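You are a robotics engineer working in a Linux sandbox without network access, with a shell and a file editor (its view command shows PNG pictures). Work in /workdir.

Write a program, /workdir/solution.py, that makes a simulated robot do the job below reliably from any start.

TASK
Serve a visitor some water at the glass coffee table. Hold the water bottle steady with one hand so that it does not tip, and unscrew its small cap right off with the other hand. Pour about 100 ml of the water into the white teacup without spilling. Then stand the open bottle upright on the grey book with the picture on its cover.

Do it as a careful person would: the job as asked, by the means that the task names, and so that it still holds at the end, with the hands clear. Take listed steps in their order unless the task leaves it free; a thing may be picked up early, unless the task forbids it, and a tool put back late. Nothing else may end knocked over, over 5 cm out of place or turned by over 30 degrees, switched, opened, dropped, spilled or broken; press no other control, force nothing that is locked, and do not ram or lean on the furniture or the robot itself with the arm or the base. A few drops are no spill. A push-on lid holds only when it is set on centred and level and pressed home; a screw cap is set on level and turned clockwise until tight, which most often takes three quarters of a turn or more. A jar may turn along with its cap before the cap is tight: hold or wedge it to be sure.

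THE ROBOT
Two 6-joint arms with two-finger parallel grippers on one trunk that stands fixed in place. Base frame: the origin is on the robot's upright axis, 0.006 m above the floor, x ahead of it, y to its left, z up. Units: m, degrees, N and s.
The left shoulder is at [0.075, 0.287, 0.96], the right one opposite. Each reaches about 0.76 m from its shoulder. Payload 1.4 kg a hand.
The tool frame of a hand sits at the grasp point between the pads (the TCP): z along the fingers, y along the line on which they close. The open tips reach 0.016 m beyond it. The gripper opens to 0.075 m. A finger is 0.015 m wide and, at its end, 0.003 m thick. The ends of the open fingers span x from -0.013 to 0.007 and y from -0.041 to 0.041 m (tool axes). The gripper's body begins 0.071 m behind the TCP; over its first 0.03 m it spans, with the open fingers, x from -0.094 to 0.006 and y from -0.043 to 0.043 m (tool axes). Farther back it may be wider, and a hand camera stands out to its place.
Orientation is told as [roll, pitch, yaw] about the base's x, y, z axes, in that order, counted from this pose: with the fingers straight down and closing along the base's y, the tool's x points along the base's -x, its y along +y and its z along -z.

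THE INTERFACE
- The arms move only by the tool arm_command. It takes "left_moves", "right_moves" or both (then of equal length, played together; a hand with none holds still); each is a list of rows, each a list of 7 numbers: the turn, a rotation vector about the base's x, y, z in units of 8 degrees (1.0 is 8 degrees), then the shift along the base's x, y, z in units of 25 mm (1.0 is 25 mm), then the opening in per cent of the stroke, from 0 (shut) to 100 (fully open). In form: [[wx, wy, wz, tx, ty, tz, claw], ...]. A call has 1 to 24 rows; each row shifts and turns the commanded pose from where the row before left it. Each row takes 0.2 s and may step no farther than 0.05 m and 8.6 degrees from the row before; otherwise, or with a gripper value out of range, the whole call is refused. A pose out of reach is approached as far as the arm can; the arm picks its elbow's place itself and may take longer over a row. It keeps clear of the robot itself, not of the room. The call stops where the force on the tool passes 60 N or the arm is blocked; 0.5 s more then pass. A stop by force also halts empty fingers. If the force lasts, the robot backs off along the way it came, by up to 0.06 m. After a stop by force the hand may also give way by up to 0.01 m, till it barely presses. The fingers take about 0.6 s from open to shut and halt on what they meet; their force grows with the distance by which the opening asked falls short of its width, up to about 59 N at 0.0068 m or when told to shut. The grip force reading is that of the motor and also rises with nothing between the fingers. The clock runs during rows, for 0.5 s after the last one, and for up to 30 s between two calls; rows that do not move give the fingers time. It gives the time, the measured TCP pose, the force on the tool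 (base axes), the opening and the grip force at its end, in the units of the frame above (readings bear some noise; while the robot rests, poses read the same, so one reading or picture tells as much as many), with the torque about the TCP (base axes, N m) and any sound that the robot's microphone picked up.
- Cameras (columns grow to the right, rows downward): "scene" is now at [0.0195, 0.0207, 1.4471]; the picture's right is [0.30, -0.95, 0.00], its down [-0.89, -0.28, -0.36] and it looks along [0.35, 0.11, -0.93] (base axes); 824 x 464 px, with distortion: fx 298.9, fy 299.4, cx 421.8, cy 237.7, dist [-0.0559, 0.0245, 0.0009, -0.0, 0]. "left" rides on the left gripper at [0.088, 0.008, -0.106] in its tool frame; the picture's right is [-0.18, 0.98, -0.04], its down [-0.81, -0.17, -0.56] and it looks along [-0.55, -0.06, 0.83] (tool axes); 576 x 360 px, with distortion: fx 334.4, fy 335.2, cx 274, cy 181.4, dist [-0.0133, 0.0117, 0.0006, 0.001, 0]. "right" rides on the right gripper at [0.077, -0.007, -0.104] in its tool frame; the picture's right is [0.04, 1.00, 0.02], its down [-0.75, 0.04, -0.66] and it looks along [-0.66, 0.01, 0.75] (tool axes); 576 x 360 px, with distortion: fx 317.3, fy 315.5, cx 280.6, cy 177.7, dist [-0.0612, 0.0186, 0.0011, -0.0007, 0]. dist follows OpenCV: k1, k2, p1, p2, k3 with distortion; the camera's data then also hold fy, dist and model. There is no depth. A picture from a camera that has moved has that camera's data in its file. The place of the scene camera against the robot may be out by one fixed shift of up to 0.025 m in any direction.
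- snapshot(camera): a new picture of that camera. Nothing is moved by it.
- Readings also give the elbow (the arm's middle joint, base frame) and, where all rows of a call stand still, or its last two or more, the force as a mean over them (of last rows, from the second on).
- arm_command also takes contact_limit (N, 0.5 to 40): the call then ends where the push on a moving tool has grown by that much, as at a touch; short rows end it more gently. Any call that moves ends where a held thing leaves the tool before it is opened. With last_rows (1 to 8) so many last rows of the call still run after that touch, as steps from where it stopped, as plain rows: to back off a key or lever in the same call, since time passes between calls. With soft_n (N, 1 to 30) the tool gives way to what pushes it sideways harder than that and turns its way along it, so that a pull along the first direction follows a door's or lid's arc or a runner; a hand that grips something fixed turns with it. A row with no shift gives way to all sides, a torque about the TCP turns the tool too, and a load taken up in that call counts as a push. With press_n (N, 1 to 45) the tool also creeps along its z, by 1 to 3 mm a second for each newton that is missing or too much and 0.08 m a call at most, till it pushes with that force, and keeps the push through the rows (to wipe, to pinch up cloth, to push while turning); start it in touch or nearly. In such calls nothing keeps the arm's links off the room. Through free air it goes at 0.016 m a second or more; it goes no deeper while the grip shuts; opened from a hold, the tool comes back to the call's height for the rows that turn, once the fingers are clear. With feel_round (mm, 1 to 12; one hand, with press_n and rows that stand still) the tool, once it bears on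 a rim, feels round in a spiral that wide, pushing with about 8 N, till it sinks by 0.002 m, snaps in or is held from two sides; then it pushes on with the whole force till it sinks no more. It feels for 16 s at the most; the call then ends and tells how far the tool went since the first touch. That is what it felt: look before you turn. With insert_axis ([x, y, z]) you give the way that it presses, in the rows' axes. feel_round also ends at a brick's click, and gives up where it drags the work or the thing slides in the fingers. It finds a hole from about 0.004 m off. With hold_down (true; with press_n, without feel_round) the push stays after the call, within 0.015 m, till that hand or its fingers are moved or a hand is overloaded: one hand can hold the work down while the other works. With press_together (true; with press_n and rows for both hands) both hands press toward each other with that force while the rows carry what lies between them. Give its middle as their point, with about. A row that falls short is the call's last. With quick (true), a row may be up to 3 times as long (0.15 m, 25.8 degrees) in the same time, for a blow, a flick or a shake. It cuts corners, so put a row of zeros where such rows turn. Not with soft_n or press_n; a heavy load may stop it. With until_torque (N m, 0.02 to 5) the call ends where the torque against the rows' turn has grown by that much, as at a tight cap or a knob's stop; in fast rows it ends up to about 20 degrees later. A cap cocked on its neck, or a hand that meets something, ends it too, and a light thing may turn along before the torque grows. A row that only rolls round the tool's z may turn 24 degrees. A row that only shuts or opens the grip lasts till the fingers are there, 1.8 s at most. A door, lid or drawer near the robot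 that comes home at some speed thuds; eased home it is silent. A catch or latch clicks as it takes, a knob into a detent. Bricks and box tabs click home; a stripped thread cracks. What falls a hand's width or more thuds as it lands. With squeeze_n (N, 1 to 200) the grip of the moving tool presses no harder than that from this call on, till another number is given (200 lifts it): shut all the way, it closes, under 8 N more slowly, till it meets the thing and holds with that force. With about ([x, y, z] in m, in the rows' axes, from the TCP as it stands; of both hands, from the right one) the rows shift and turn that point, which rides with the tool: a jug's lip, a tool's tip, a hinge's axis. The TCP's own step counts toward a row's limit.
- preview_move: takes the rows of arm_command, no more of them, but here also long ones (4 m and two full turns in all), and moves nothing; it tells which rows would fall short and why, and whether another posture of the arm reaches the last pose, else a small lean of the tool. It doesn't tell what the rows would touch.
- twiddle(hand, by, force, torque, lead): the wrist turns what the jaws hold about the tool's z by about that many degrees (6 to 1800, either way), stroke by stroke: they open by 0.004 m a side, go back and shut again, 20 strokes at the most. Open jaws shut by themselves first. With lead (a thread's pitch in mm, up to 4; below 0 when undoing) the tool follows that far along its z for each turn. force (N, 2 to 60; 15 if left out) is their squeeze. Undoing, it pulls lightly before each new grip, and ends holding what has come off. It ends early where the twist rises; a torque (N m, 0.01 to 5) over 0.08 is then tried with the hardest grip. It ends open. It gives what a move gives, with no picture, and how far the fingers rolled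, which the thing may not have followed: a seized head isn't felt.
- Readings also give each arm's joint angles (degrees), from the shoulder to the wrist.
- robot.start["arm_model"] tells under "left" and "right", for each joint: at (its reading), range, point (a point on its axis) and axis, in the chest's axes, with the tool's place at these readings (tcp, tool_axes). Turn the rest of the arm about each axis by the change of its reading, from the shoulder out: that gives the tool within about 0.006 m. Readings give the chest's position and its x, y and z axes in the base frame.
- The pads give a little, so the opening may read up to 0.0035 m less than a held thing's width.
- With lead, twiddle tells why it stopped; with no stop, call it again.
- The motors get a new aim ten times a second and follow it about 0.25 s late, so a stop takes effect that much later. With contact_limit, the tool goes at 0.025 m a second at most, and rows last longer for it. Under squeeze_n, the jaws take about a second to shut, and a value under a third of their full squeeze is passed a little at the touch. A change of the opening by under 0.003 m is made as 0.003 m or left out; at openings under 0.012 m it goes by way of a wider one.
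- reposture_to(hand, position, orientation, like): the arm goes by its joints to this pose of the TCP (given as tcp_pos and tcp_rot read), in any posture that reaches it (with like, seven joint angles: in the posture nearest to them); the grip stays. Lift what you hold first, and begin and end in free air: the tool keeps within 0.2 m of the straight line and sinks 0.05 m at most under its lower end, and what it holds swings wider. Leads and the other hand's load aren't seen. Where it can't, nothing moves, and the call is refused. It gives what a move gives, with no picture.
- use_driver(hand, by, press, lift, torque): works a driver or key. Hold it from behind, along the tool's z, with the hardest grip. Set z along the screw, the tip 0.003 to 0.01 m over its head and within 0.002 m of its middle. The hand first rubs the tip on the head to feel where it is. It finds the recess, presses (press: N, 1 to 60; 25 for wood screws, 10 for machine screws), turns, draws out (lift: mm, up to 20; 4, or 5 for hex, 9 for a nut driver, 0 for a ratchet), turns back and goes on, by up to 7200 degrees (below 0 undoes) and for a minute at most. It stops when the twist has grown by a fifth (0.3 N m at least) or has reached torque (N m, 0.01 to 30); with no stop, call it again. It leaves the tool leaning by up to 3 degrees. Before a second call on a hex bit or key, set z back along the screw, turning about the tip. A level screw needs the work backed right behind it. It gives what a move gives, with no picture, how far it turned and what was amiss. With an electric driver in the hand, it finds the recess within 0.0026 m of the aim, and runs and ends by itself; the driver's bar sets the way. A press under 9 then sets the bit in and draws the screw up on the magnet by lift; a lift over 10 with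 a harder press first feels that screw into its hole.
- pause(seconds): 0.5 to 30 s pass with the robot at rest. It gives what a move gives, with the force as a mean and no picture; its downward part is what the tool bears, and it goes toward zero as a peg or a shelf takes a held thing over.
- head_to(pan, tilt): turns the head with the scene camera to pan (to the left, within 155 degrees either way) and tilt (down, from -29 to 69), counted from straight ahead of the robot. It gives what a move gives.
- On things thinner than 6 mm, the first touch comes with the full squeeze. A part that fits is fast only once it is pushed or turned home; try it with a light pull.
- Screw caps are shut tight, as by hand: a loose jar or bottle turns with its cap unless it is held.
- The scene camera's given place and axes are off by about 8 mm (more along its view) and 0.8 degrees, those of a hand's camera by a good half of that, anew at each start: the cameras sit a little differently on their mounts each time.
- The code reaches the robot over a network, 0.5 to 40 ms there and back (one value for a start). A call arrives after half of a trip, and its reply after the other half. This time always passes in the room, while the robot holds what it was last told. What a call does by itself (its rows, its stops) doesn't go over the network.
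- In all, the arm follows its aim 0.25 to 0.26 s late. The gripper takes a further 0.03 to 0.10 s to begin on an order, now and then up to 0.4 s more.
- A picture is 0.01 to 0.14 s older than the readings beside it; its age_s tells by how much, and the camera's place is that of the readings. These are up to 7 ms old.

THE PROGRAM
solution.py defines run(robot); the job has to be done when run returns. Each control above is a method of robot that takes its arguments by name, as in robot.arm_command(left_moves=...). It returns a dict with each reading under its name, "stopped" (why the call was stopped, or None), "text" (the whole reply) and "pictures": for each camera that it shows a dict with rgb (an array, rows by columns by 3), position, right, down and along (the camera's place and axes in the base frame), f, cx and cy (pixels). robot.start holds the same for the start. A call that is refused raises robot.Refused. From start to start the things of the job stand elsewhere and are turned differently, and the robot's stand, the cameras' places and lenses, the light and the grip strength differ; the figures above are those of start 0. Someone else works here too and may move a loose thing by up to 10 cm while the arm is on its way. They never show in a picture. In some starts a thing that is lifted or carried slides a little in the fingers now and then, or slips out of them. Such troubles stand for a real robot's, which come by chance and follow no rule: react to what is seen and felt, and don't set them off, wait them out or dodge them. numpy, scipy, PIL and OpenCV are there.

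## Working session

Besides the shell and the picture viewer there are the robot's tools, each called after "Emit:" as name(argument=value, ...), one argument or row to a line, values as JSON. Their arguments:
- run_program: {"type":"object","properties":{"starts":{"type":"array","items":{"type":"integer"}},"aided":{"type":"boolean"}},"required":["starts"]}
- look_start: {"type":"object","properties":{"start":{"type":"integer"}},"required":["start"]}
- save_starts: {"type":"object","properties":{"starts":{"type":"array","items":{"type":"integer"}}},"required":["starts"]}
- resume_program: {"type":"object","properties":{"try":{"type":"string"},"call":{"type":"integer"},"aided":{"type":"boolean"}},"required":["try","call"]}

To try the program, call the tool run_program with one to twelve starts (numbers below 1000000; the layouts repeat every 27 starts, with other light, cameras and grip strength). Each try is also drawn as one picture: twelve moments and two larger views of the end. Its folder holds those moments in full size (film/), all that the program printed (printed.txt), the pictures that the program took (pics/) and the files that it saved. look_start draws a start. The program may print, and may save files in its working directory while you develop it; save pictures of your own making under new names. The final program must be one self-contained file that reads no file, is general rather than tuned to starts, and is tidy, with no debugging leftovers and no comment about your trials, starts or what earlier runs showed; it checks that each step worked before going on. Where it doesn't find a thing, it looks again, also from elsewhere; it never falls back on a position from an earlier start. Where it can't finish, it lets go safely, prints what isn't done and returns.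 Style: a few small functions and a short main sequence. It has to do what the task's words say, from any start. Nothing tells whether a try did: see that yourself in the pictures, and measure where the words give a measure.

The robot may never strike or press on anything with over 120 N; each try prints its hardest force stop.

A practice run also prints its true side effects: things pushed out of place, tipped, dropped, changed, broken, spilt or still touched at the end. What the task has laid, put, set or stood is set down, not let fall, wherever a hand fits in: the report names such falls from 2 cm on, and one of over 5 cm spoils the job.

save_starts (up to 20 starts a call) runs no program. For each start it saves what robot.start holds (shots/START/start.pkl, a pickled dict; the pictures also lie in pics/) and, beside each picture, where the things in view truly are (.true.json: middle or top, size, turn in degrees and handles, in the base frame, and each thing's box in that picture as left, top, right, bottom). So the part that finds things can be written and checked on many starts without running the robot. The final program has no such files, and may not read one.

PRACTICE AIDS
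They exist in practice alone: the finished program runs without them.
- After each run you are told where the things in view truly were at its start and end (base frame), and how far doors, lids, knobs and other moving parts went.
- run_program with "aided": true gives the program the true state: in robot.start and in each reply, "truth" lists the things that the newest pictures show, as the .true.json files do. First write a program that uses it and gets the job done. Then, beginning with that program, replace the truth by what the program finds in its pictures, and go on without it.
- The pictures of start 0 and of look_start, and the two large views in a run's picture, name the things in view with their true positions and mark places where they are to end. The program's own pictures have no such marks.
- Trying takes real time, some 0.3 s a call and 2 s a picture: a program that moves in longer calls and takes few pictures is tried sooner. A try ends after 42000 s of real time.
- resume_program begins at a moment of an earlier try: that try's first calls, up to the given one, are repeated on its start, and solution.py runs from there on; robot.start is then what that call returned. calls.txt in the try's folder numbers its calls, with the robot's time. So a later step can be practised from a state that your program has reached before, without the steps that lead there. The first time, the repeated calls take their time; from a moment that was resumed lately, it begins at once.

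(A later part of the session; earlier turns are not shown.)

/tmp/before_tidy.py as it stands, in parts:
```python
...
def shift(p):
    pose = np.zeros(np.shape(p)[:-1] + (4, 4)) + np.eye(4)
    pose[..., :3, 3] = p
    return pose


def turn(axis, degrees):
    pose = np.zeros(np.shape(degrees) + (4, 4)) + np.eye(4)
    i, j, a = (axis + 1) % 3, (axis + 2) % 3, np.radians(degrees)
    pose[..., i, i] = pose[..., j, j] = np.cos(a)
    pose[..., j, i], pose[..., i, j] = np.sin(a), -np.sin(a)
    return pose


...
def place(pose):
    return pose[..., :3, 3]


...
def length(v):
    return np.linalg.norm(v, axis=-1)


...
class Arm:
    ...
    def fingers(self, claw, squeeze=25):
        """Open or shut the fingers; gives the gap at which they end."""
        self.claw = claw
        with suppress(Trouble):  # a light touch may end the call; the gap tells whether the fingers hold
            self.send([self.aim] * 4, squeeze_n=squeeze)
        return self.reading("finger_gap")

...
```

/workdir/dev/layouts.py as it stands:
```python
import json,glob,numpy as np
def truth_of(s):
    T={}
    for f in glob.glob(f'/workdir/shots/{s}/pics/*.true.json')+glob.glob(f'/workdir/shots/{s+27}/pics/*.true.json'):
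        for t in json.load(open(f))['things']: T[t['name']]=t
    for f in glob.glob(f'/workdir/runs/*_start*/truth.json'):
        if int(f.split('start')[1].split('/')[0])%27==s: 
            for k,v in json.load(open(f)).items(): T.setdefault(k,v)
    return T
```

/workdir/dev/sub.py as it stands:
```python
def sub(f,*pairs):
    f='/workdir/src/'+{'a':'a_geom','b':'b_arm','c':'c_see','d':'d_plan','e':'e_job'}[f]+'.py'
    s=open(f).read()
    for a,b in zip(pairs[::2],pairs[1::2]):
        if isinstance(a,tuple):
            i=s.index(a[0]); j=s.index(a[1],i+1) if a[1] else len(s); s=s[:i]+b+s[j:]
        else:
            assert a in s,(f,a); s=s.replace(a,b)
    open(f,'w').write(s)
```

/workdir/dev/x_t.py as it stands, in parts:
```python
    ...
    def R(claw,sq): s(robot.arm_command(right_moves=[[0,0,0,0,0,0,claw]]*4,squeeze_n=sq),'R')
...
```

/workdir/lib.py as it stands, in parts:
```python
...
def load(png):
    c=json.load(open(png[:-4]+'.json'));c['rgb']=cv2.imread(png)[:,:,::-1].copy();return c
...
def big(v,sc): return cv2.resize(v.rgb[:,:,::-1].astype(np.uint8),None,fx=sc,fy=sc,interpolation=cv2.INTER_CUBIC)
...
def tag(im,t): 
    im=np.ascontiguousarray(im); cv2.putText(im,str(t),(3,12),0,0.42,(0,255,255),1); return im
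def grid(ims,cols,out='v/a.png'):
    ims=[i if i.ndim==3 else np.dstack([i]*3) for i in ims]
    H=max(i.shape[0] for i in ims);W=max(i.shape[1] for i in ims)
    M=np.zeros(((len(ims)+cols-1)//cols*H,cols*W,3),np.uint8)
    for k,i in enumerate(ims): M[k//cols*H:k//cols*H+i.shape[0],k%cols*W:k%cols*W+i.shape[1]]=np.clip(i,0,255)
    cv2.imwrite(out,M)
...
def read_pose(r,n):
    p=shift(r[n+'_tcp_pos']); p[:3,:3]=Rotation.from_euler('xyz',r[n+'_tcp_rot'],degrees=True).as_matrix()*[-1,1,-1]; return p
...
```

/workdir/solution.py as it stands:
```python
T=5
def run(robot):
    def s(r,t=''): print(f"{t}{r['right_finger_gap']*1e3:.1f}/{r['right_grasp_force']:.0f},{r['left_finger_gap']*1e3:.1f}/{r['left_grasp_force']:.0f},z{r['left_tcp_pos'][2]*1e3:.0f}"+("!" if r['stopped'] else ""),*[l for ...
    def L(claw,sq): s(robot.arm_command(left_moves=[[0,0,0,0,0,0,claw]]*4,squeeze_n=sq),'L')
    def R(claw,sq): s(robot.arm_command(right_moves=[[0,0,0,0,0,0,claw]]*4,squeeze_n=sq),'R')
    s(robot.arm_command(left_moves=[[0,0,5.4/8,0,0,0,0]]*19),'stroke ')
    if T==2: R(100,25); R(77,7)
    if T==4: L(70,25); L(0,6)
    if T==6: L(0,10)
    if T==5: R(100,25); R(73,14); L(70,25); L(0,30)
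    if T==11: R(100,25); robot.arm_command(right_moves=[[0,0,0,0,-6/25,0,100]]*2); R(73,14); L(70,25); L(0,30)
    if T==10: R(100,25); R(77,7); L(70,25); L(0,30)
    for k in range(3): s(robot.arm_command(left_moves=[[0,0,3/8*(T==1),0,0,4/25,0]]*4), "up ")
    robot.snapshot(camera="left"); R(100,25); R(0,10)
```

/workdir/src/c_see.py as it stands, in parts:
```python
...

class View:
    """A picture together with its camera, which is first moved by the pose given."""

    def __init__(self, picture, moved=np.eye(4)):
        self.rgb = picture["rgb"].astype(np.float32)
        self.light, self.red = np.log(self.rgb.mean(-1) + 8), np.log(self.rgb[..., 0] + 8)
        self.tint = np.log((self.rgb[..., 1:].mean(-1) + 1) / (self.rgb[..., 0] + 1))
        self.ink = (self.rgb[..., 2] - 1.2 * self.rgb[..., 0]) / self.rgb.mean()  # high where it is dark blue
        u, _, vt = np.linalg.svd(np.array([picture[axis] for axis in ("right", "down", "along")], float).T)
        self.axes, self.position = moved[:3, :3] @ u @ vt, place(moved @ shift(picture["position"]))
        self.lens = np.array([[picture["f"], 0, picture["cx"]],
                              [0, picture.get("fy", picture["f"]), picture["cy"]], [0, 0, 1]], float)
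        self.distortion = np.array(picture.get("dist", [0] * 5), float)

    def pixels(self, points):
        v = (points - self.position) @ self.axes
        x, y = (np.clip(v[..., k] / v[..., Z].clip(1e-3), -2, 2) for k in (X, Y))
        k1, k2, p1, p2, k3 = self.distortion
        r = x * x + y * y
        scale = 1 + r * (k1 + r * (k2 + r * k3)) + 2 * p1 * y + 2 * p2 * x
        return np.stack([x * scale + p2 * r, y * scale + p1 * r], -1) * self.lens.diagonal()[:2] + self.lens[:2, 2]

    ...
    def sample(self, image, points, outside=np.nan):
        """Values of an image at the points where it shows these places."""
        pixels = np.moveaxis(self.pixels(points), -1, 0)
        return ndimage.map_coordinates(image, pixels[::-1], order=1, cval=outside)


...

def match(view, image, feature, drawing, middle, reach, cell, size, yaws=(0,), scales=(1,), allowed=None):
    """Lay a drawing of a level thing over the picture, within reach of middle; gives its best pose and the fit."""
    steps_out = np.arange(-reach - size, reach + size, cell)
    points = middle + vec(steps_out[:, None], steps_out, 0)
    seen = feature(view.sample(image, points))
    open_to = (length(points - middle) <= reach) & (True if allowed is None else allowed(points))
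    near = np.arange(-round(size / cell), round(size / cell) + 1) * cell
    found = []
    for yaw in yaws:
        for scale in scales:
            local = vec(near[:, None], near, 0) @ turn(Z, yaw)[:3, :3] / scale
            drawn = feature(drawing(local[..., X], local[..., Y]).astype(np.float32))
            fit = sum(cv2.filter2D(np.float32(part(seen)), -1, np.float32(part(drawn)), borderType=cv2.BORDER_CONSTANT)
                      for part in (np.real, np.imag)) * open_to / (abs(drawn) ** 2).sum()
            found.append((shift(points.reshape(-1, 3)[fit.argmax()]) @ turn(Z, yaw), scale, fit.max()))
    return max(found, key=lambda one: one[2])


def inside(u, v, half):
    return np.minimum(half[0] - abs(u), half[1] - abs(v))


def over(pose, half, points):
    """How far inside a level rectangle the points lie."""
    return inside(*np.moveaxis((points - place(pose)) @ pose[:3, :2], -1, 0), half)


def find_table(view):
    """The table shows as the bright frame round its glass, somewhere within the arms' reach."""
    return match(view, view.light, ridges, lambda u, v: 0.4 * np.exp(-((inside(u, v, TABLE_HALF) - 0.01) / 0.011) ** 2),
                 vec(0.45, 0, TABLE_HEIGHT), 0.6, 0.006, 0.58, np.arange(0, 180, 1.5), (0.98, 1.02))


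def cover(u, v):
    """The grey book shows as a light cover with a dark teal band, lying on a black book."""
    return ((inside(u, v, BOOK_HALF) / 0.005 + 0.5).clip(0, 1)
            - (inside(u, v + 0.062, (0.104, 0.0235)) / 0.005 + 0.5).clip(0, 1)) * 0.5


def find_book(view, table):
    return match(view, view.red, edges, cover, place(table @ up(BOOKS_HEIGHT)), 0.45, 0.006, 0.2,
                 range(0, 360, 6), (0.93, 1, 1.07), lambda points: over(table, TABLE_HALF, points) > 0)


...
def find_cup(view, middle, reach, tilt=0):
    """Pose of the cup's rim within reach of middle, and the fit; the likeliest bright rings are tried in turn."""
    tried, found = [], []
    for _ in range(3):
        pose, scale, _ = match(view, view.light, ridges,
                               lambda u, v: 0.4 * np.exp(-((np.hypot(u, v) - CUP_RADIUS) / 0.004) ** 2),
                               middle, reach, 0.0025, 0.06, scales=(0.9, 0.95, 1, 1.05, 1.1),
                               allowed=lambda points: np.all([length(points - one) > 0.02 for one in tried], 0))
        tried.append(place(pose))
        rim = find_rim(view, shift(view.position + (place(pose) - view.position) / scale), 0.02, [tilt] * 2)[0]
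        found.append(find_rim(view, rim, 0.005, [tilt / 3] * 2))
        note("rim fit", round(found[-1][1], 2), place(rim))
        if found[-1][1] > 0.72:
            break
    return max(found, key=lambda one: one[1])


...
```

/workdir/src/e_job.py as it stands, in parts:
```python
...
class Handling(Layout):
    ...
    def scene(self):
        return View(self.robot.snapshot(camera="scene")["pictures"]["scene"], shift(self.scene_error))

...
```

View /workdir/v/a.png

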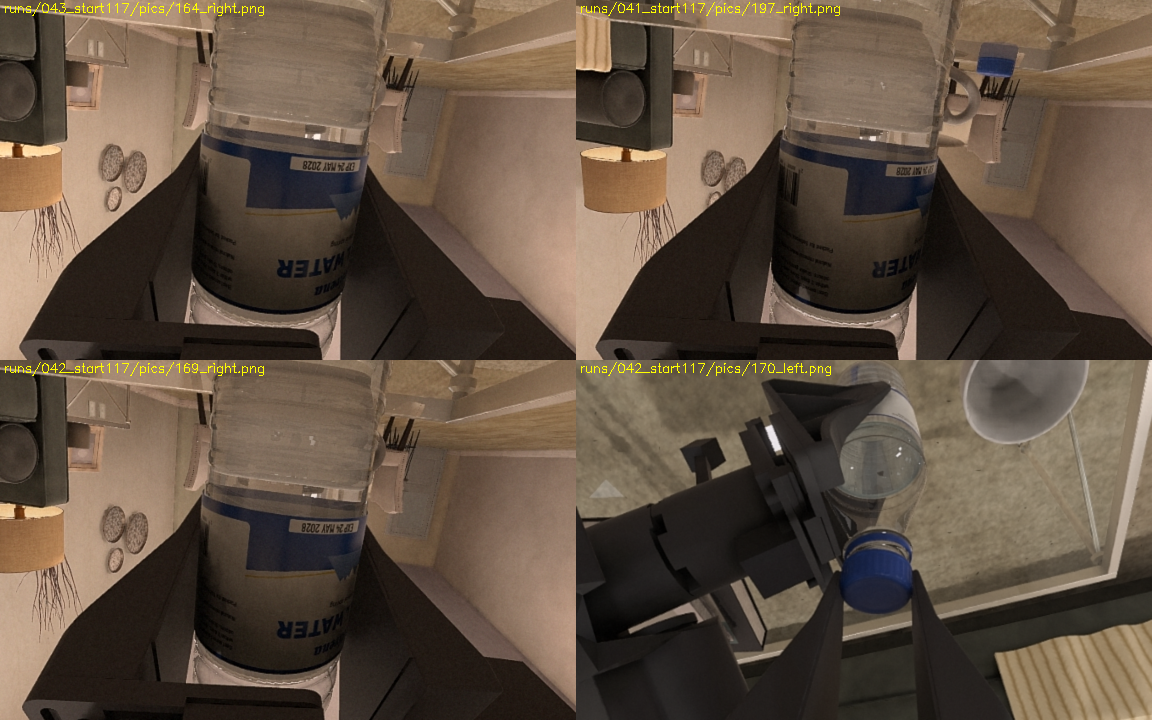

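```bash
cd /workdir && cp dev/final_040.py solution.py
python - <<'P'
exec(open('lib.py').read())
for s in range(27):
    T=truth_of(s); print(s,*[f"{k[:5]} {np.round(T[k]['centre'][:2],3)} {T[k]['yaw']:.0f}" for k in ('water bottle','teacup','grey design book','glass coffee table') if k in T])
P
python -c "
import pickle;L=pickle.load(open('dev/layouts.pkl','rb'));print(type(L),len(L));print(L[2])"; grep -l layouts.pkl *.py dev/*.py; wc -l t*.py | tr '\n' ' '
```

```text
0 water [ 0.359 -0.099] 45 teacu [0.275 0.244] -9 grey  [ 0.361 -0.368] -94 glass [ 0.372 -0.178] -94
1 water [0.441 0.131] -155 teacu [0.47  0.307] 80 grey  [ 0.522 -0.213] 159 glass [ 0.521 -0.029] -96
2 water [ 0.286 -0.32 ] -156 teacu [0.353 0.   ] 111 grey  [ 0.061 -0.542] 39 glass [ 0.194 -0.408] -136
3 water [0.595 0.195] -115 teacu [0.483 0.408] 130 grey  [ 0.612 -0.088] 30
4 water [0.589 0.15 ] -160 teacu [0.369 0.141] 52 grey  [ 0.5  -0.33] -161
5 water [ 0.456 -0.027] 121 teacu [0.385 0.266] -25 grey  [ 0.37  -0.315] 84 glass [ 0.38  -0.132] -96
6 water [0.592 0.211] 51 teacu [0.356 0.413] 108 grey  [ 0.591 -0.026] 105
7 water [ 0.558 -0.009] 73 teacu [0.445 0.088] -95 grey  [ 0.6   -0.313] 3 glass [ 0.571 -0.18 ] -93
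8 water [ 0.425 -0.175] 165 teacu [0.478 0.071] -23 grey  [ 0.586 -0.479] 168 glass [ 0.549 -0.299] -92
9 water [ 0.331 -0.068] -72 teacu [0.403 0.06 ] 172 grey  [ 0.547 -0.454] -102 glass [ 0.533 -0.245] -87
10 water [0.523 0.134] 12 teacu [0.388 0.196] 32 grey  [ 0.474 -0.328] -81 glass [ 0.456 -0.114] -87
11 water [0.504 0.102] 70 teacu [0.448 0.375] 60 grey  [ 0.545 -0.194] 75 glass [ 0.514 -0.003] -85
12 water [0.551 0.058] -132 teacu [0.531 0.326] -125 grey  [ 0.565 -0.228] -145
13 water [0.421 0.181] 129 teacu [0.507 0.339] -35 grey  [ 0.594 -0.131] 90
14 water [ 0.5   -0.263] 78 teacu [ 0.353 -0.072] -87 grey  [ 0.511 -0.51 ] -163
15 water [ 0.577 -0.043] -126 teacu [0.525 0.261] 76 grey  [ 0.694 -0.282] -37
16 water [ 0.488 -0.051] 112 teacu [0.418 0.175] 170 grey  [ 0.648 -0.377] -33
17 water [ 0.492 -0.127] -42 teacu [ 0.561 -0.246] 170 grey  [0.364 0.173] 96 glass [0.397 0.003] 96
18 water [ 0.517 -0.121] -151 teacu [0.547 0.101] 23 grey  [ 0.55  -0.404] -23 glass [ 0.587 -0.23 ] -93
19 water [ 0.417 -0.033] 119 teacu [0.472 0.219] 67 grey  [ 0.535 -0.252] 134 glass [ 0.488 -0.103] -83
20 water [0.502 0.05 ] -67 teacu [0.401 0.187] -126 grey  [ 0.515 -0.276] -152 glass [ 0.515 -0.075] -89
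21 water [0.598 0.086] -162 teacu [0.462 0.198] -105 grey  [ 0.598 -0.298] 104
22 water [ 0.516 -0.039] 146 teacu [0.261 0.044] -128 grey  [ 0.452 -0.324] 105 glass [ 0.447 -0.184] -96
23 water [ 0.461 -0.185] 121 teacu [0.405 0.029] 22 grey  [ 0.511 -0.515] -153
24 water [ 0.597 -0.136] -134 teacu [0.626 0.117] -49 grey  [ 0.654 -0.378] -95
25 water [ 0.39  -0.248] 96 teacu [ 0.367 -0.084] -27 grey  [ 0.503 -0.529] 44
26 water [0.532 0.028] 72 teacu [0.599 0.167] -94 grey  [ 0.568 -0.328] 128 glass [ 0.587 -0.163] -94
<class 'dict'> 27
{'table': array([[-0.7193398 ,  0.69465837,  0.        ,  0.194     ],
       [-0.69465837, -0.7193398 ,  0.        , -0.408     ],
       [ 0.        ,  0.        ,  1.        ,  0.406     ],
       [ 0.        ,  0.        ,  0.        ,  1.        ]]), 'bottle': array([ 0.286, -0.32 ,  0.406]), 'cup': array([ 0.35765878, -0.01213655,  0.406     ]), 'book': array([[ 0.77714596, -0.62932039,  0.        ,  0.061     ],
       [ 0.62932039,  0.77714596,  0.        , -0.542     ],
       [ 0.        ,  0.        ,  1.        ,  0.474     ],
       [ 0.        ,  0.        ,  0.        ,  1.        ]]), 'lower_book': array([[ 0.98768834, -0.15643447,  0.        ,  0.03063811],
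       [ 0.15643447,  0.98768834,  0.        , -0.04797193],
       [ 0.        ,  0.        ,  1.        , -0.03      ],
       [ 0.        ,  0.        ,  0.        ,  1.        ]])}
t10.py
t13.py
t17.py
t2.py
t3.py
t31.py
t4.py
t8.py
t9.py
   12 t1.py    29 t10.py    17 t11.py    19 t12.py    17 t13.py     8 t14.py    11 t15.py    43 t16.py    23 t17.py    10 t18.py    17 t19.py    14 t2.py    10 t20.py     5 t21.py    20 t22.py     7 t23.py    11 t24.py    15 t25.py    30 t26.py    27 t27.py    24 t28.py     8 t29.py    13 t3.py    10 t30.py    25 t31.py    14 t32.py    10 t33.py    15 t34.py    12 t4.py     9 t5.py    15 t6.py    19 t7.py    18 t8.py    11 t9.py    13 tab.py   561 total 
```

```bash
cd /workdir && cat >> lib.py <<'P'
note=lambda *a:None
LAY=pickle.load(open('/workdir/dev/layouts.pkl','rb'))
def parked():
    """first parked scene picture of each start number"""
    seen={}
    for d in sorted(glob.glob('runs/0*')):
        s=int(d.split('start')[1])
        if int(d[5:8])<13 or s in seen: continue
        for p in sorted(glob.glob(d+'/pics/*scene.png'))[1:4]:
            c=json.load(open(p[:-4]+'.json'))
            if abs(np.degrees(np.arctan2(c['along'][1],c['along'][0]))+10)<12 and int(os.path.basename(p)[:3])<30: seen[s]=p; break
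    return sorted(seen.items())
def yawof(p): return np.degrees(np.arctan2(p[1,0],p[0,0]))
P
cat > t35.py <<'P'
exec(open('lib.py').read())
for s,p in parked():
    v=View(load(p)); T=LAY[s%27]['table']; R=[]
    for yaw in np.arange(0,180,1.5):
        pose,_,fit=match(v, v.light, ridges, lambda u, v: 0.4 * np.exp(-((inside(u, v, TABLE_HALF) - 0.01) / 0.011) ** 2), vec(0.45, 0, TABLE_HEIGHT), 0.6, 0.006, 0.58, [yaw], (0.98, 1.02))
        R.append((fit,length((place(pose)-place(T))[:2])<0.07 and abs((yaw-yawof(T)+90)%180-90)<8,over(pose,TABLE_HALF,vec(0,0,0)),yaw,place(pose)[:2]))
    good=max([r for r in R if r[1]] or [(0,)],key=lambda r:r[0]); bad=max([r for r in R if not r[1]],key=lambda r:r[0])
    print(s,f"{good[0]:.2f} {bad[0]:.2f} o{bad[2]:.2f}",end='; ',flush=True)
P
time python t35.py
```

```text
0 0.26 0.26 o-0.27; 1 0.54 0.29 o0.05; 2 0.36 0.23 o-0.16; 3 0.54 0.27 o-0.31; 4 0.50 0.25 o-0.07; 5 0.36 0.24 o-0.24; 6 0.56 0.27 o-0.04; 7 0.65 0.35 o0.14; 8 0.63 0.31 o-0.31; 9 0.64 0.29 o-0.22; 10 0.36 0.32 o-0.28; 11 0.53 0.28 o-0.27; 12 0.61 0.29 o-0.34; 13 0.56 0.30 o0.01; 14 0.60 0.28 o-0.24; 15 0.63 0.27 o-0.00; 16 0.50 0.31 o-0.36; 17 0.39 0.31 o0.03; 18 0.53 0.31 o-0.34; 19 0.37 0.27 o-0.27; 20 0.54 0.27 o-0.04; 21 0.52 0.30 o-0.29; 22 0.40 0.29 o-0.08; 23 0.69 0.28 o-0.31; 24 0.68 0.32 o-0.03; 25 0.40 0.30 o-0.24; 26 0.62 0.26 o0.03; 30 0.63 0.30 o-0.33; 55 0.51 0.26 o0.03; 57 0.63 0.27 o0.05; 58 0.35 0.21 o-0.26; 61 0.58 0.28 o-0.35; 62 0.53 0.30 o-0.30; 64 0.38 0.24 o-0.09; 66 0.48 0.23 o-0.23; 68 0.56 0.29 o-0.23; 70 0.53 0.30 o-0.34; 73 0.45 0.27 o-0.11; 76 0.43 0.27 o-0.28; 79 0.42 0.33 o-0.24; 108 0.36 0.27 o-0.29; 110 0.31 0.25 o0.19; 113 0.32 0.23 o0.10; 114 0.59 0.30 o-0.35; 116 0.48 0.27 o-0.29; 117 0.58 0.34 o-0.26; 119 0.48 0.28 o0.00; 123 0.64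 0.28 o-0.40; 125 0.25 0.26 o0.04; 129 0.63 0.31 o-0.30; 130 0.39 0.26 o-0.27; 131 0.43 0.30 o-0.28; 
real	5m18.948s
user	5m17.140s
sys	0m1.303s
```

```bash
cd /workdir && cat > t36.py <<'P'
exec(open('lib.py').read())
ims=[]
D=dict(parked())
for s in (0,10,125,110,113,79):
    v=View(load(D[s])); T=LAY[s%27]['table']
    a=np.arange(-0.6,0.6,0.0025); b=np.arange(-0.38,0.38,0.0025)
    P=place(T@shift(vec(a,b[:,None],0)))
    ims.append(tag(np.nan_to_num(np.dstack([v.sample(v.rgb[...,k],P) for k in (2,1,0)])).astype(np.uint8),s))
grid(ims,3)
P
python t36.py
```

```text
(no output)
```

View /workdir/v/a.png

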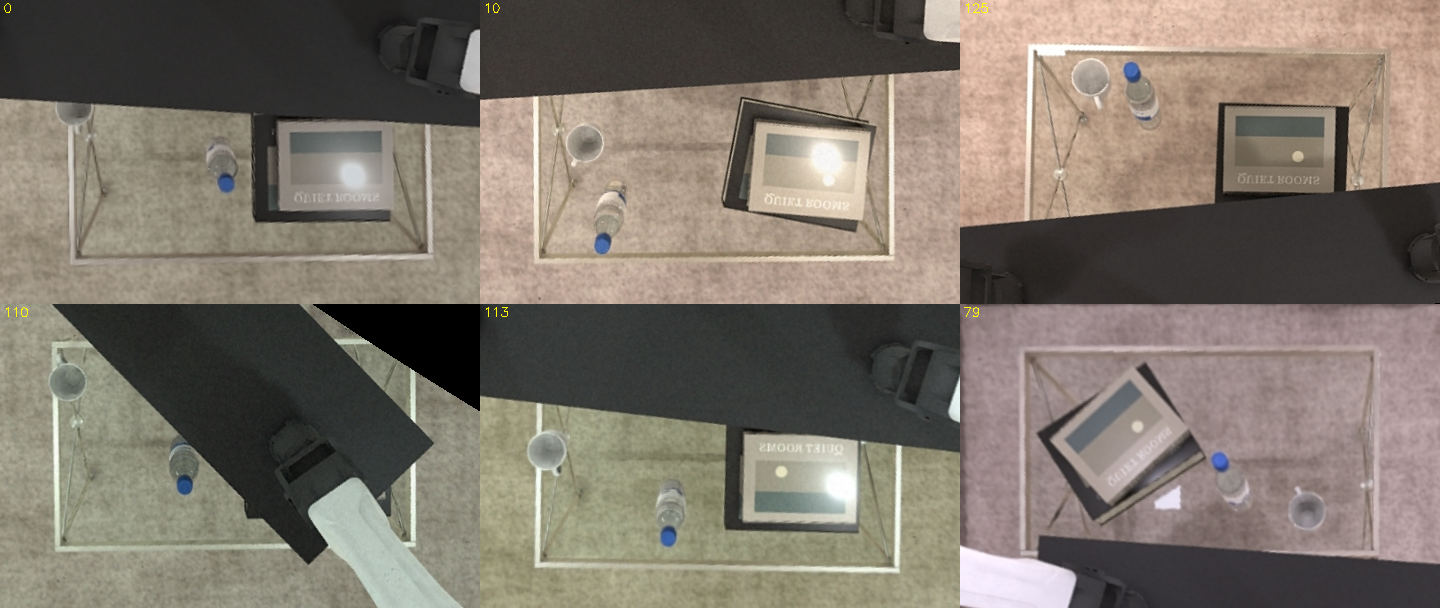

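```bash
cd /workdir && cp -r src dev/src_040 && cat >> lib.py <<'P'
def hand_of(c):
    """approximate hand pose from a hand picture's camera"""
    return c
def survey_views():
    out=[]
    for d in sorted(glob.glob('runs/0*')):
        if int(d[5:8]) not in (13,14,21,25,26,38,40) and int(d[5:8])<61: continue
        s=int(d.split('start')[1])
        for p in sorted(glob.glob(d+'/pics/*t.png'))[4:]:
            c=json.load(open(p[:-4]+'.json'))
            if c['position'][2]>0.8 and c['along'][2]<-0.72 and (int(os.path.basename(p).split('_')[0])<125 or s in (76,125,130) and int(os.path.basename(p).split('_')[0])<260): out.append((s,p))
    return out
def hand_pose(p):
    """pose of the hand for a hand camera's picture, by the mount that the start shows"""
    d=p.split('/pics')[0]; name=p[:-4].split('_')[-1]
    cam=lambda f: (lambda v: np.r_[np.c_[v.axes,v.position],[[0,0,0,1]]])(View({**json.load(open(f)),'rgb':np.ones((2,2,3))}))
    c0=cam(f'{d}/pics/000_{name}.json'); h0=np.diag([-1.,1,-1,1])
    s=int(d.split('start')[1])
    logs=[l for l in glob.glob(f'runs/*_start{s}/log.pkl') if int(l[5:8]) in (17,21,25,26,28,29,38) or int(l[5:8])>60]
    if os.path.exists(f'shots/{s}/start.pkl'): h0=read_pose(pickle.load(open(f'shots/{s}/start.pkl','rb')),name)
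    elif logs: h0=[e for e in pickle.load(open(logs[0],'rb')) if e.get('arm')==name][0]['pose']
    else: return None
    return cam(p[:-4]+'.json')@np.linalg.inv(c0)@h0
P
python - <<'P'
exec(open('lib.py').read())
from collections import Counter
S=survey_views(); print(len(S),Counter(p[5:].split('/')[0] for s,p in S))
P
```

```text
169 Counter({'040_start125': 28, '038_start76': 26, '040_start130': 23, '040_start110': 13, '021_start0': 6, '025_start0': 6, '040_start108': 5, '013_start0': 3, '013_start1': 3, '013_start10': 3, '013_start17': 3, '013_start2': 3, '013_start3': 3, '013_start4': 3, '013_start5': 3, '013_start6': 3, '013_start7': 3, '013_start8': 3, '013_start9': 3, '026_start0': 3, '014_start12': 2, '014_start13': 2, '014_start14': 2, '014_start15': 2, '014_start16': 2, '014_start21': 2, '014_start22': 2, '014_start23': 2, '014_start24': 2, '014_start25': 2, '026_start2': 2, '025_start2': 1})
```

Emit:
save_starts(
  starts=[108,110,114,125,130,131],
)

```text
shots/108: start.pkl, pics/000_scene.true.json, pics/000_right.true.json, pics/000_left.true.json
shots/110: start.pkl, pics/000_scene.true.json, pics/000_right.true.json, pics/000_left.true.json
shots/114: start.pkl, pics/000_scene.true.json, pics/000_right.true.json, pics/000_left.true.json
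shots/125: start.pkl, pics/000_scene.true.json, pics/000_right.true.json, pics/000_left.true.json
shots/130: start.pkl, pics/000_scene.true.json, pics/000_right.true.json, pics/000_left.true.json
shots/131: start.pkl, pics/000_scene.true.json, pics/000_right.true.json, pics/000_left.true.json
```

```bash
cd /workdir && python - <<'P'
exec(open('dev/sub.py').read())
sub('c',('class View:','        self.rgb ='),'''def corners(*spans):
    return np.stack(np.meshgrid(*spans), -1).reshape(-1, 3)


# Convex parts of the robot that block a view: the shoulder plate, and (tool frame) a hand's body and open fingers.
PLATE = corners(np.linspace(-0.075, 0.165, 5), np.linspace(-0.415, 0.415, 15), 0.893)
HAND = [corners((-0.09, 0.012), (-0.06, 0.06), (-0.066, -0.11))] + [
    np.r_[corners((-0.005, 0.008), (s * 0.035, s * 0.045), 0.019), corners((-0.07, 0.016), (s * 0.035, s * 0.064), -0.058)]
    for s in (1, -1)]


class View:
    """A picture together with its camera, which is first moved by the pose given, and what blocks its view."""

    def __init__(self, picture, moved=np.eye(4), blocks=()):
''','''        self.distortion = np.array(picture.get("dist", [0] * 5), float)
''','''        self.distortion = np.array(picture.get("dist", [0] * 5), float)
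        self.clear = np.ones_like(self.light)  # 1 where the view is clear, else not a number
        for block in blocks:
            cv2.fillConvexPoly(self.clear, cv2.convexHull(np.int32(self.pixels(block))), np.nan)
''')
P
cat >> lib.py <<'P'
def V(p):
    if 'scene' in p: return View(load(p),np.eye(4),[PLATE])
    h=hand_pose(p); return View(load(p),np.eye(4),[place(h@shift(b)) for b in HAND])
P
python - <<'P'
exec(open('lib.py').read())
S=survey_views(); ims=[]
for s,p in S[::22]+parked()[::13]:
    v=V(p); im=big(v,1); m=np.isnan(v.clear); im[m]=im[m]*[1.5,1.5,1]+[0,0,60]; ims.append(tag(cv2.resize(im,(360,225)),s))
grid(ims,4)
P
```

```text
(no output)
```

View /workdir/v/a.png

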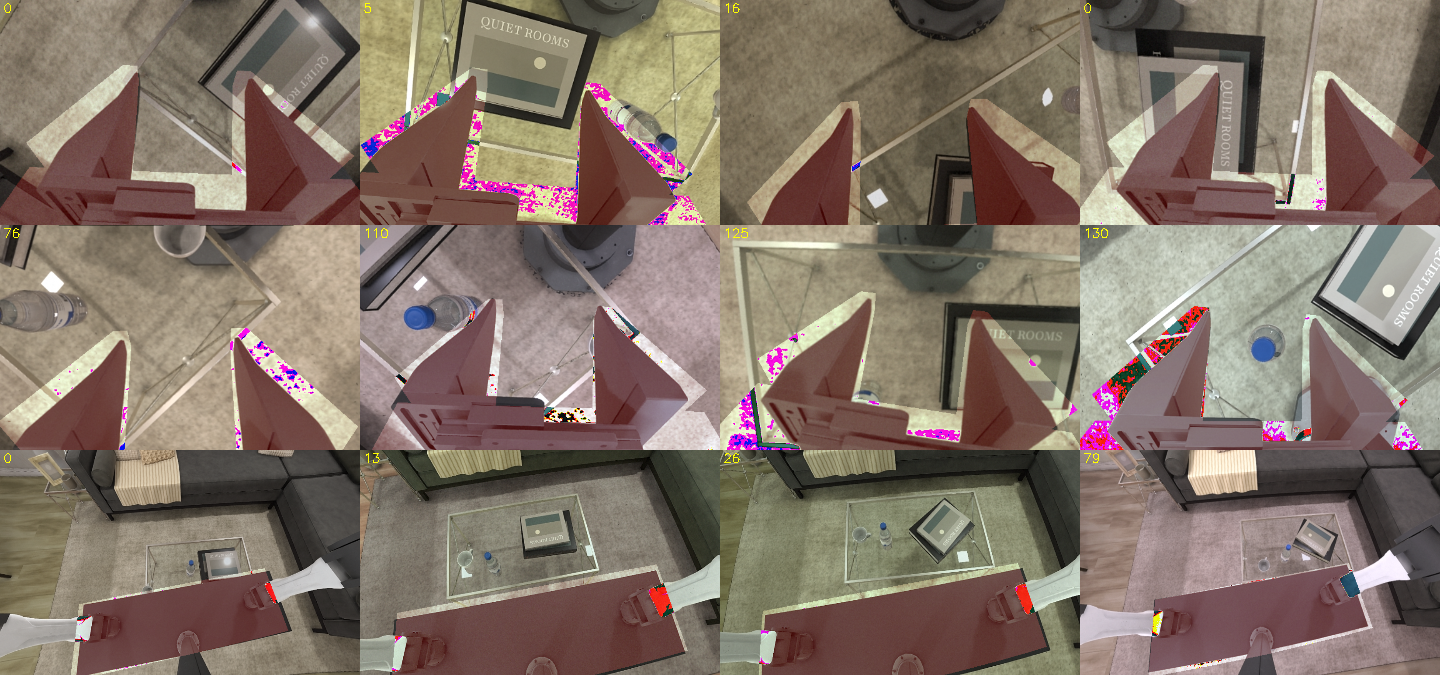

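```bash
cd /workdir && python - <<'P'
exec(open('dev/sub.py').read())
sub('c','''np.ones_like(self.light)  # 1 where the view is clear, else not a number''','''np.ones_like(self.light)''','''np.int32(self.pixels(block))), np.nan)''','''np.int32(self.pixels(block))), 0)''',
('def match(','def inside('),'''def match(view, image, feature, drawing, middle, reach, cell, size, yaws=(0,), scales=(1,), allowed=None, doubt=0):
    """Lay a drawing of a level thing over the picture, within reach of middle; gives its best pose, scale and fit.

    Parts of the drawing that fall where the view is blocked count as if they had the fit doubt.
    """
    steps_out = np.arange(-reach - size, reach + size, cell)
    points = middle + vec(steps_out[:, None], steps_out, 0)
    clear = view.sample(view.clear, points, 0) if doubt else 1
    seen = feature(view.sample(image, points)) * clear
    layers = [(seen.real, np.real), (seen.imag, np.imag), ((1 - clear) * doubt, lambda drawn: abs(drawn) ** 2)]
    near = np.arange(-round(size / cell), round(size / cell) + 1) * cell
    found = []
    for yaw in yaws:
        open_to = (length(points - middle) <= reach) & (True if allowed is None else allowed(points, yaw))
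        for scale in scales:
            local = vec(near[:, None], near, 0) @ turn(Z, yaw)[:3, :3] / scale
            drawn = feature(drawing(local[..., X], local[..., Y]).astype(np.float32))
            fit = sum(cv2.filter2D(np.float32(layer), -1, np.float32(part(drawn)), borderType=cv2.BORDER_CONSTANT)
                      for layer, part in layers if np.any(layer)) * open_to / (abs(drawn) ** 2).sum()
            found.append((shift(points.reshape(-1, 3)[fit.argmax()]) @ turn(Z, yaw), scale, fit.max()))
    return max(found, key=lambda one: one[2])


''',
('def find_table(','def cover('),'''def find_table(view):
    """The table shows as the bright frame round its glass, within the arms' reach and clear of the robot's trunk."""
    def frame(u, v):
        return 0.4 * np.exp(-((inside(u, v, TABLE_HALF) - 0.01) / 0.011) ** 2)
    return match(view, view.light, ridges, frame, vec(0.45, 0, TABLE_HEIGHT), 0.6, 0.006, 0.58, np.arange(0, 180, 1.5),
                 (0.98, 1.02), lambda points, yaw: over(turn(Z, yaw), TABLE_HALF, points) < -0.02, DOUBT)


''','''lambda points: over(table, TABLE_HALF, points) > 0)''','''lambda points, _: over(table, TABLE_HALF, points) > 0, DOUBT)''','allowed=lambda points: np.all','allowed=lambda points, _: np.all')
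P
cat > t35.py <<'P'
exec(open('lib.py').read())
D=dict(parked())
def frame(u, v): return 0.4 * np.exp(-((inside(u, v, TABLE_HALF) - 0.01) / 0.011) ** 2)
def mk(a,b):
    def ridges(image):
        xx, xy, yy = (np.nan_to_num(ndimage.gaussian_filter(image, 1.2, order)) for order in [(2, 0), (1, 1), (0, 2)])
        bend = yy - xx - 2j * xy
        proud = np.nan_to_num(image - ndimage.grey_opening(np.nan_to_num(image), 7))
        return bend / np.hypot(abs(bend), a) * proud / np.hypot(proud, b) * (xx + yy < 0)
    return ridges
for doubt,scales,a,b in eval(sys.argv[1]):
  print('\n',doubt,scales,a,b)
  for s in (0,10,17,19,79,108,110,113,125):
    v=V(D[s]); T=LAY[s%27]['table']
    ok=lambda P,yaw: (length((P-place(T))[...,:2])<0.07) & (abs((yaw-yawof(T)+90)%180-90)<8)
    Y=[y for y in np.arange(0,180,1.5) if abs((y-yawof(T)+45)%90-45)<4 or abs((y+45)%90-45)<2]
    f=lambda al: match(v, v.light, mk(a,b), frame, vec(0.45, 0, TABLE_HEIGHT), 0.6, 0.006, 0.58, YY, scales, lambda P,y: al(P,y)&(over(turn(Z, y), TABLE_HALF, P) < -0.02), doubt)
    YY=Y; Y=1
    g=f(ok); b_=f(lambda P,y:~ok(P,y))
    print(s,f"{g[2]:.2f}({g[1]}) {b_[2]:.2f}",end='; ',flush=True)
P
(python t35.py "[(1e-6,(.98,1.02),.015,.08),(.2,(.98,1.02),.015,.08),(.3,(.98,1.02),.015,.08)]" > /tmp/o1 &  python t35.py "[(.25,(.97,.99,1.01,1.03),.015,.08),(.3,(.97,.99,1.01,1.03),.01,.05)]" > /tmp/o2; wait; cat /tmp/o1 /tmp/o2)
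```

```text
 1e-06 (0.98, 1.02) 0.015 0.08
0 0.28(0.98) 0.21; 10 0.36(0.98) 0.25; 17 0.38(0.98) 0.26; 19 0.35(0.98) 0.28; 79 0.39(0.98) 0.27; 108 0.37(0.98) 0.24; 110 0.29(0.98) 0.24; 113 0.33(1.02) 0.25; 125 0.25(0.98) 0.21; 
 0.2 (0.98, 1.02) 0.015 0.08
0 0.37(0.98) 0.28; 10 0.44(0.98) 0.35; 17 0.47(0.98) 0.35; 19 0.42(0.98) 0.38; 79 0.44(1.02) 0.35; 108 0.46(0.98) 0.31; 110 0.37(0.98) 0.30; 113 0.41(1.02) 0.31; 125 0.34(0.98) 0.29; 
 0.3 (0.98, 1.02) 0.015 0.08
0 0.41(0.98) 0.32; 10 0.47(0.98) 0.40; 17 0.51(0.98) 0.39; 19 0.45(0.98) 0.43; 79 0.46(1.02) 0.38; 108 0.50(0.98) 0.35; 110 0.41(0.98) 0.33; 113 0.45(1.02) 0.36; 125 0.38(1.02) 0.33; 
 0.25 (0.97, 0.99, 1.01, 1.03) 0.015 0.08
0 0.44(0.99) 0.31; 10 0.51(0.99) 0.38; 17 0.50(0.99) 0.37; 19 0.50(1.01) 0.41; 79 0.53(0.99) 0.37; 108 0.51(0.99) 0.34; 110 0.43(0.99) 0.32; 113 0.49(1.01) 0.34; 125 0.36(1.01) 0.30; 
 0.3 (0.97, 0.99, 1.01, 1.03) 0.01 0.05
0 0.46(0.99) 0.34; 10 0.53(0.99) 0.39; 17 0.52(0.99) 0.40; 19 0.52(1.01) 0.43; 79 0.56(0.99) 0.39; 108 0.53(0.99) 0.36; 110 0.45(0.99) 0.34; 113 0.51(1.01) 0.36; 125 0.40(1.01) 0.34; 
```

```bash
cd /workdir && cat > t37.py <<'P'
exec(open('lib.py').read())
out=[]
items=(parked()+survey_views())[int(sys.argv[1])::2]
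for s,p in items:
    v=V(p); B=LAY[s%27]['book']; mid=place(LAY[s%27]['table'])+[0,0,0.065]
    ok=lambda P,yaw: (length((P-place(B))[...,:2])<0.07) & (abs((yaw-yawof(B)+180)%360-180)<15)
    row=[s,p]
    for good in (True,False):
        Y=[y for y in range(0,360,6) if not good or abs((y-yawof(B)+180)%360-180)<15]
        pose,sc,fit=match(v,v.red,edges,cover,mid,0.45,0.006,0.2,Y,(0.93,1,1.07),lambda P,y: ok(P,y)==good,0.4)
        band=place(pose@shift(corners(np.linspace(-.09,.09,13),(-.075,-.062,-.05),0)*sc)); rest=place(pose@shift(corners(np.linspace(-.09,.09,13),(-.02,0.0,0.02,0.04),0)*sc))
        m=lambda P,im: np.median(v.sample(im,P)[v.sample(v.clear,P,0)>0.9]) if (v.sample(v.clear,P,0)>0.9).sum()>3 else np.nan
        row+=[fit,m(band,v.tint)-m(rest,v.tint),m(band,v.red)-m(rest,v.red),v.sample(v.clear,np.r_[band,rest],0).mean(),length((place(pose)-place(B))[:2]),over(LAY[s%27]['table'],TABLE_HALF,place(pose))]
    out.append(row)
pickle.dump(out,open(f'/tmp/book{sys.argv[1]}.pkl','wb'))
P
(python t37.py 0 & python t37.py 1; wait); cat > t38.py <<'P'
import pickle,numpy as np
R=pickle.load(open('/tmp/book0.pkl','rb'))+pickle.load(open('/tmp/book1.pkl','rb'))
np.set_printoptions(precision=2,suppress=True,linewidth=200)
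for kind in (True,False):
    Q=[r for r in R if ('scene' in r[1])==kind]; A=np.array([r[2:] for r in Q],float)
    print('scene' if kind else 'hand',len(A))
    for lo,hi in [(0.1,.3),(.3,.5),(.5,.7),(.7,.9),(.9,1.1)]:
        G=A[(A[:,3]>=lo)&(A[:,3]<hi)]
        if len(G): print(' vis',lo,len(G),'fit',np.quantile(G[:,0],[0,.1,.5,1]),'tint',np.nanquantile(G[:,1],[0,.1,.5,1]),'red',np.nanquantile(G[:,2],[0,.5,1]),'err',np.quantile(G[:,4],[.5,1]))
    for k in np.argsort(-A[:,6])[:6]: print('  false',Q[k][1][5:],A[k,6:],'true',A[k,:4])
    F=np.where(A[:,7]>0.15)[0]
    for k in F[np.argsort(-A[F,6])][:6]: print('  false teal',Q[k][1][5:],A[k,6:],'true',A[k,:4])
P
python t38.py
```

```text
Traceback (most recent call last):
Traceback (most recent call last):
  File "/workdir/t37.py", line 10, in <module>
    pose,sc,fit=match(v,v.red,edges,cover,mid,0.45,0.006,0.2,Y,(0.93,1,1.07),lambda P,y: ok(P,y)==good,0.4)
                ~~~~~^^^^^^^^^^^^^^^^^^^^^^^^^^^^^^^^^^^^^^^^^^^^^^^^^^^^^^^^^^^^^^^^^^^^^^^^^^^^^^^^^^^^^^
  File "/workdir/src/c_see.py", line 77, in match
    clear = view.sample(view.clear, points, 0) if doubt else 1
            ~~~~~~~~~~~^^^^^^^^^^^^^^^^^^^^^^^
  File "/workdir/src/c_see.py", line 52, in sample
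    pixels = np.moveaxis(self.pixels(points), -1, 0)
                         ~~~~~~~~~~~^^^^^^^^
  File "/workdir/src/c_see.py", line 35, in pixels
    x, y = (np.clip(v[..., k] / v[..., Z].clip(1e-3), -2, 2) for k in (X, Y))
    ^^^^
  File "/workdir/src/c_see.py", line 35, in <genexpr>
    x, y = (np.clip(v[..., k] / v[..., Z].clip(1e-3), -2, 2) for k in (X, Y))
                    ~^^^^^^^^
IndexError: index 252 is out of bounds for axis 2 with size 3
  File "/workdir/t37.py", line 10, in <module>
    pose,sc,fit=match(v,v.red,edges,cover,mid,0.45,0.006,0.2,Y,(0.93,1,1.07),lambda P,y: ok(P,y)==good,0.4)
                ~~~~~^^^^^^^^^^^^^^^^^^^^^^^^^^^^^^^^^^^^^^^^^^^^^^^^^^^^^^^^^^^^^^^^^^^^^^^^^^^^^^^^^^^^^^
  File "/workdir/src/c_see.py", line 77, in match
    clear = view.sample(view.clear, points, 0) if doubt else 1
            ~~~~~~~~~~~^^^^^^^^^^^^^^^^^^^^^^^
  File "/workdir/src/c_see.py", line 52, in sample
    pixels = np.moveaxis(self.pixels(points), -1, 0)
                         ~~~~~~~~~~~^^^^^^^^
  File "/workdir/src/c_see.py", line 35, in pixels
    x, y = (np.clip(v[..., k] / v[..., Z].clip(1e-3), -2, 2) for k in (X, Y))
    ^^^^
  File "/workdir/src/c_see.py", line 35, in <genexpr>
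    x, y = (np.clip(v[..., k] / v[..., Z].clip(1e-3), -2, 2) for k in (X, Y))
                    ~^^^^^^^^
IndexError: index 150 is out of bounds for axis 2 with size 3
Traceback (most recent call last):
  File "/workdir/t38.py", line 2, in <module>
    R=pickle.load(open('/tmp/book0.pkl','rb'))+pickle.load(open('/tmp/book1.pkl','rb'))
                  ~~~~^^^^^^^^^^^^^^^^^^^^^^^
FileNotFoundError: [Errno 2] No such file or directory: '/tmp/book0.pkl'
```

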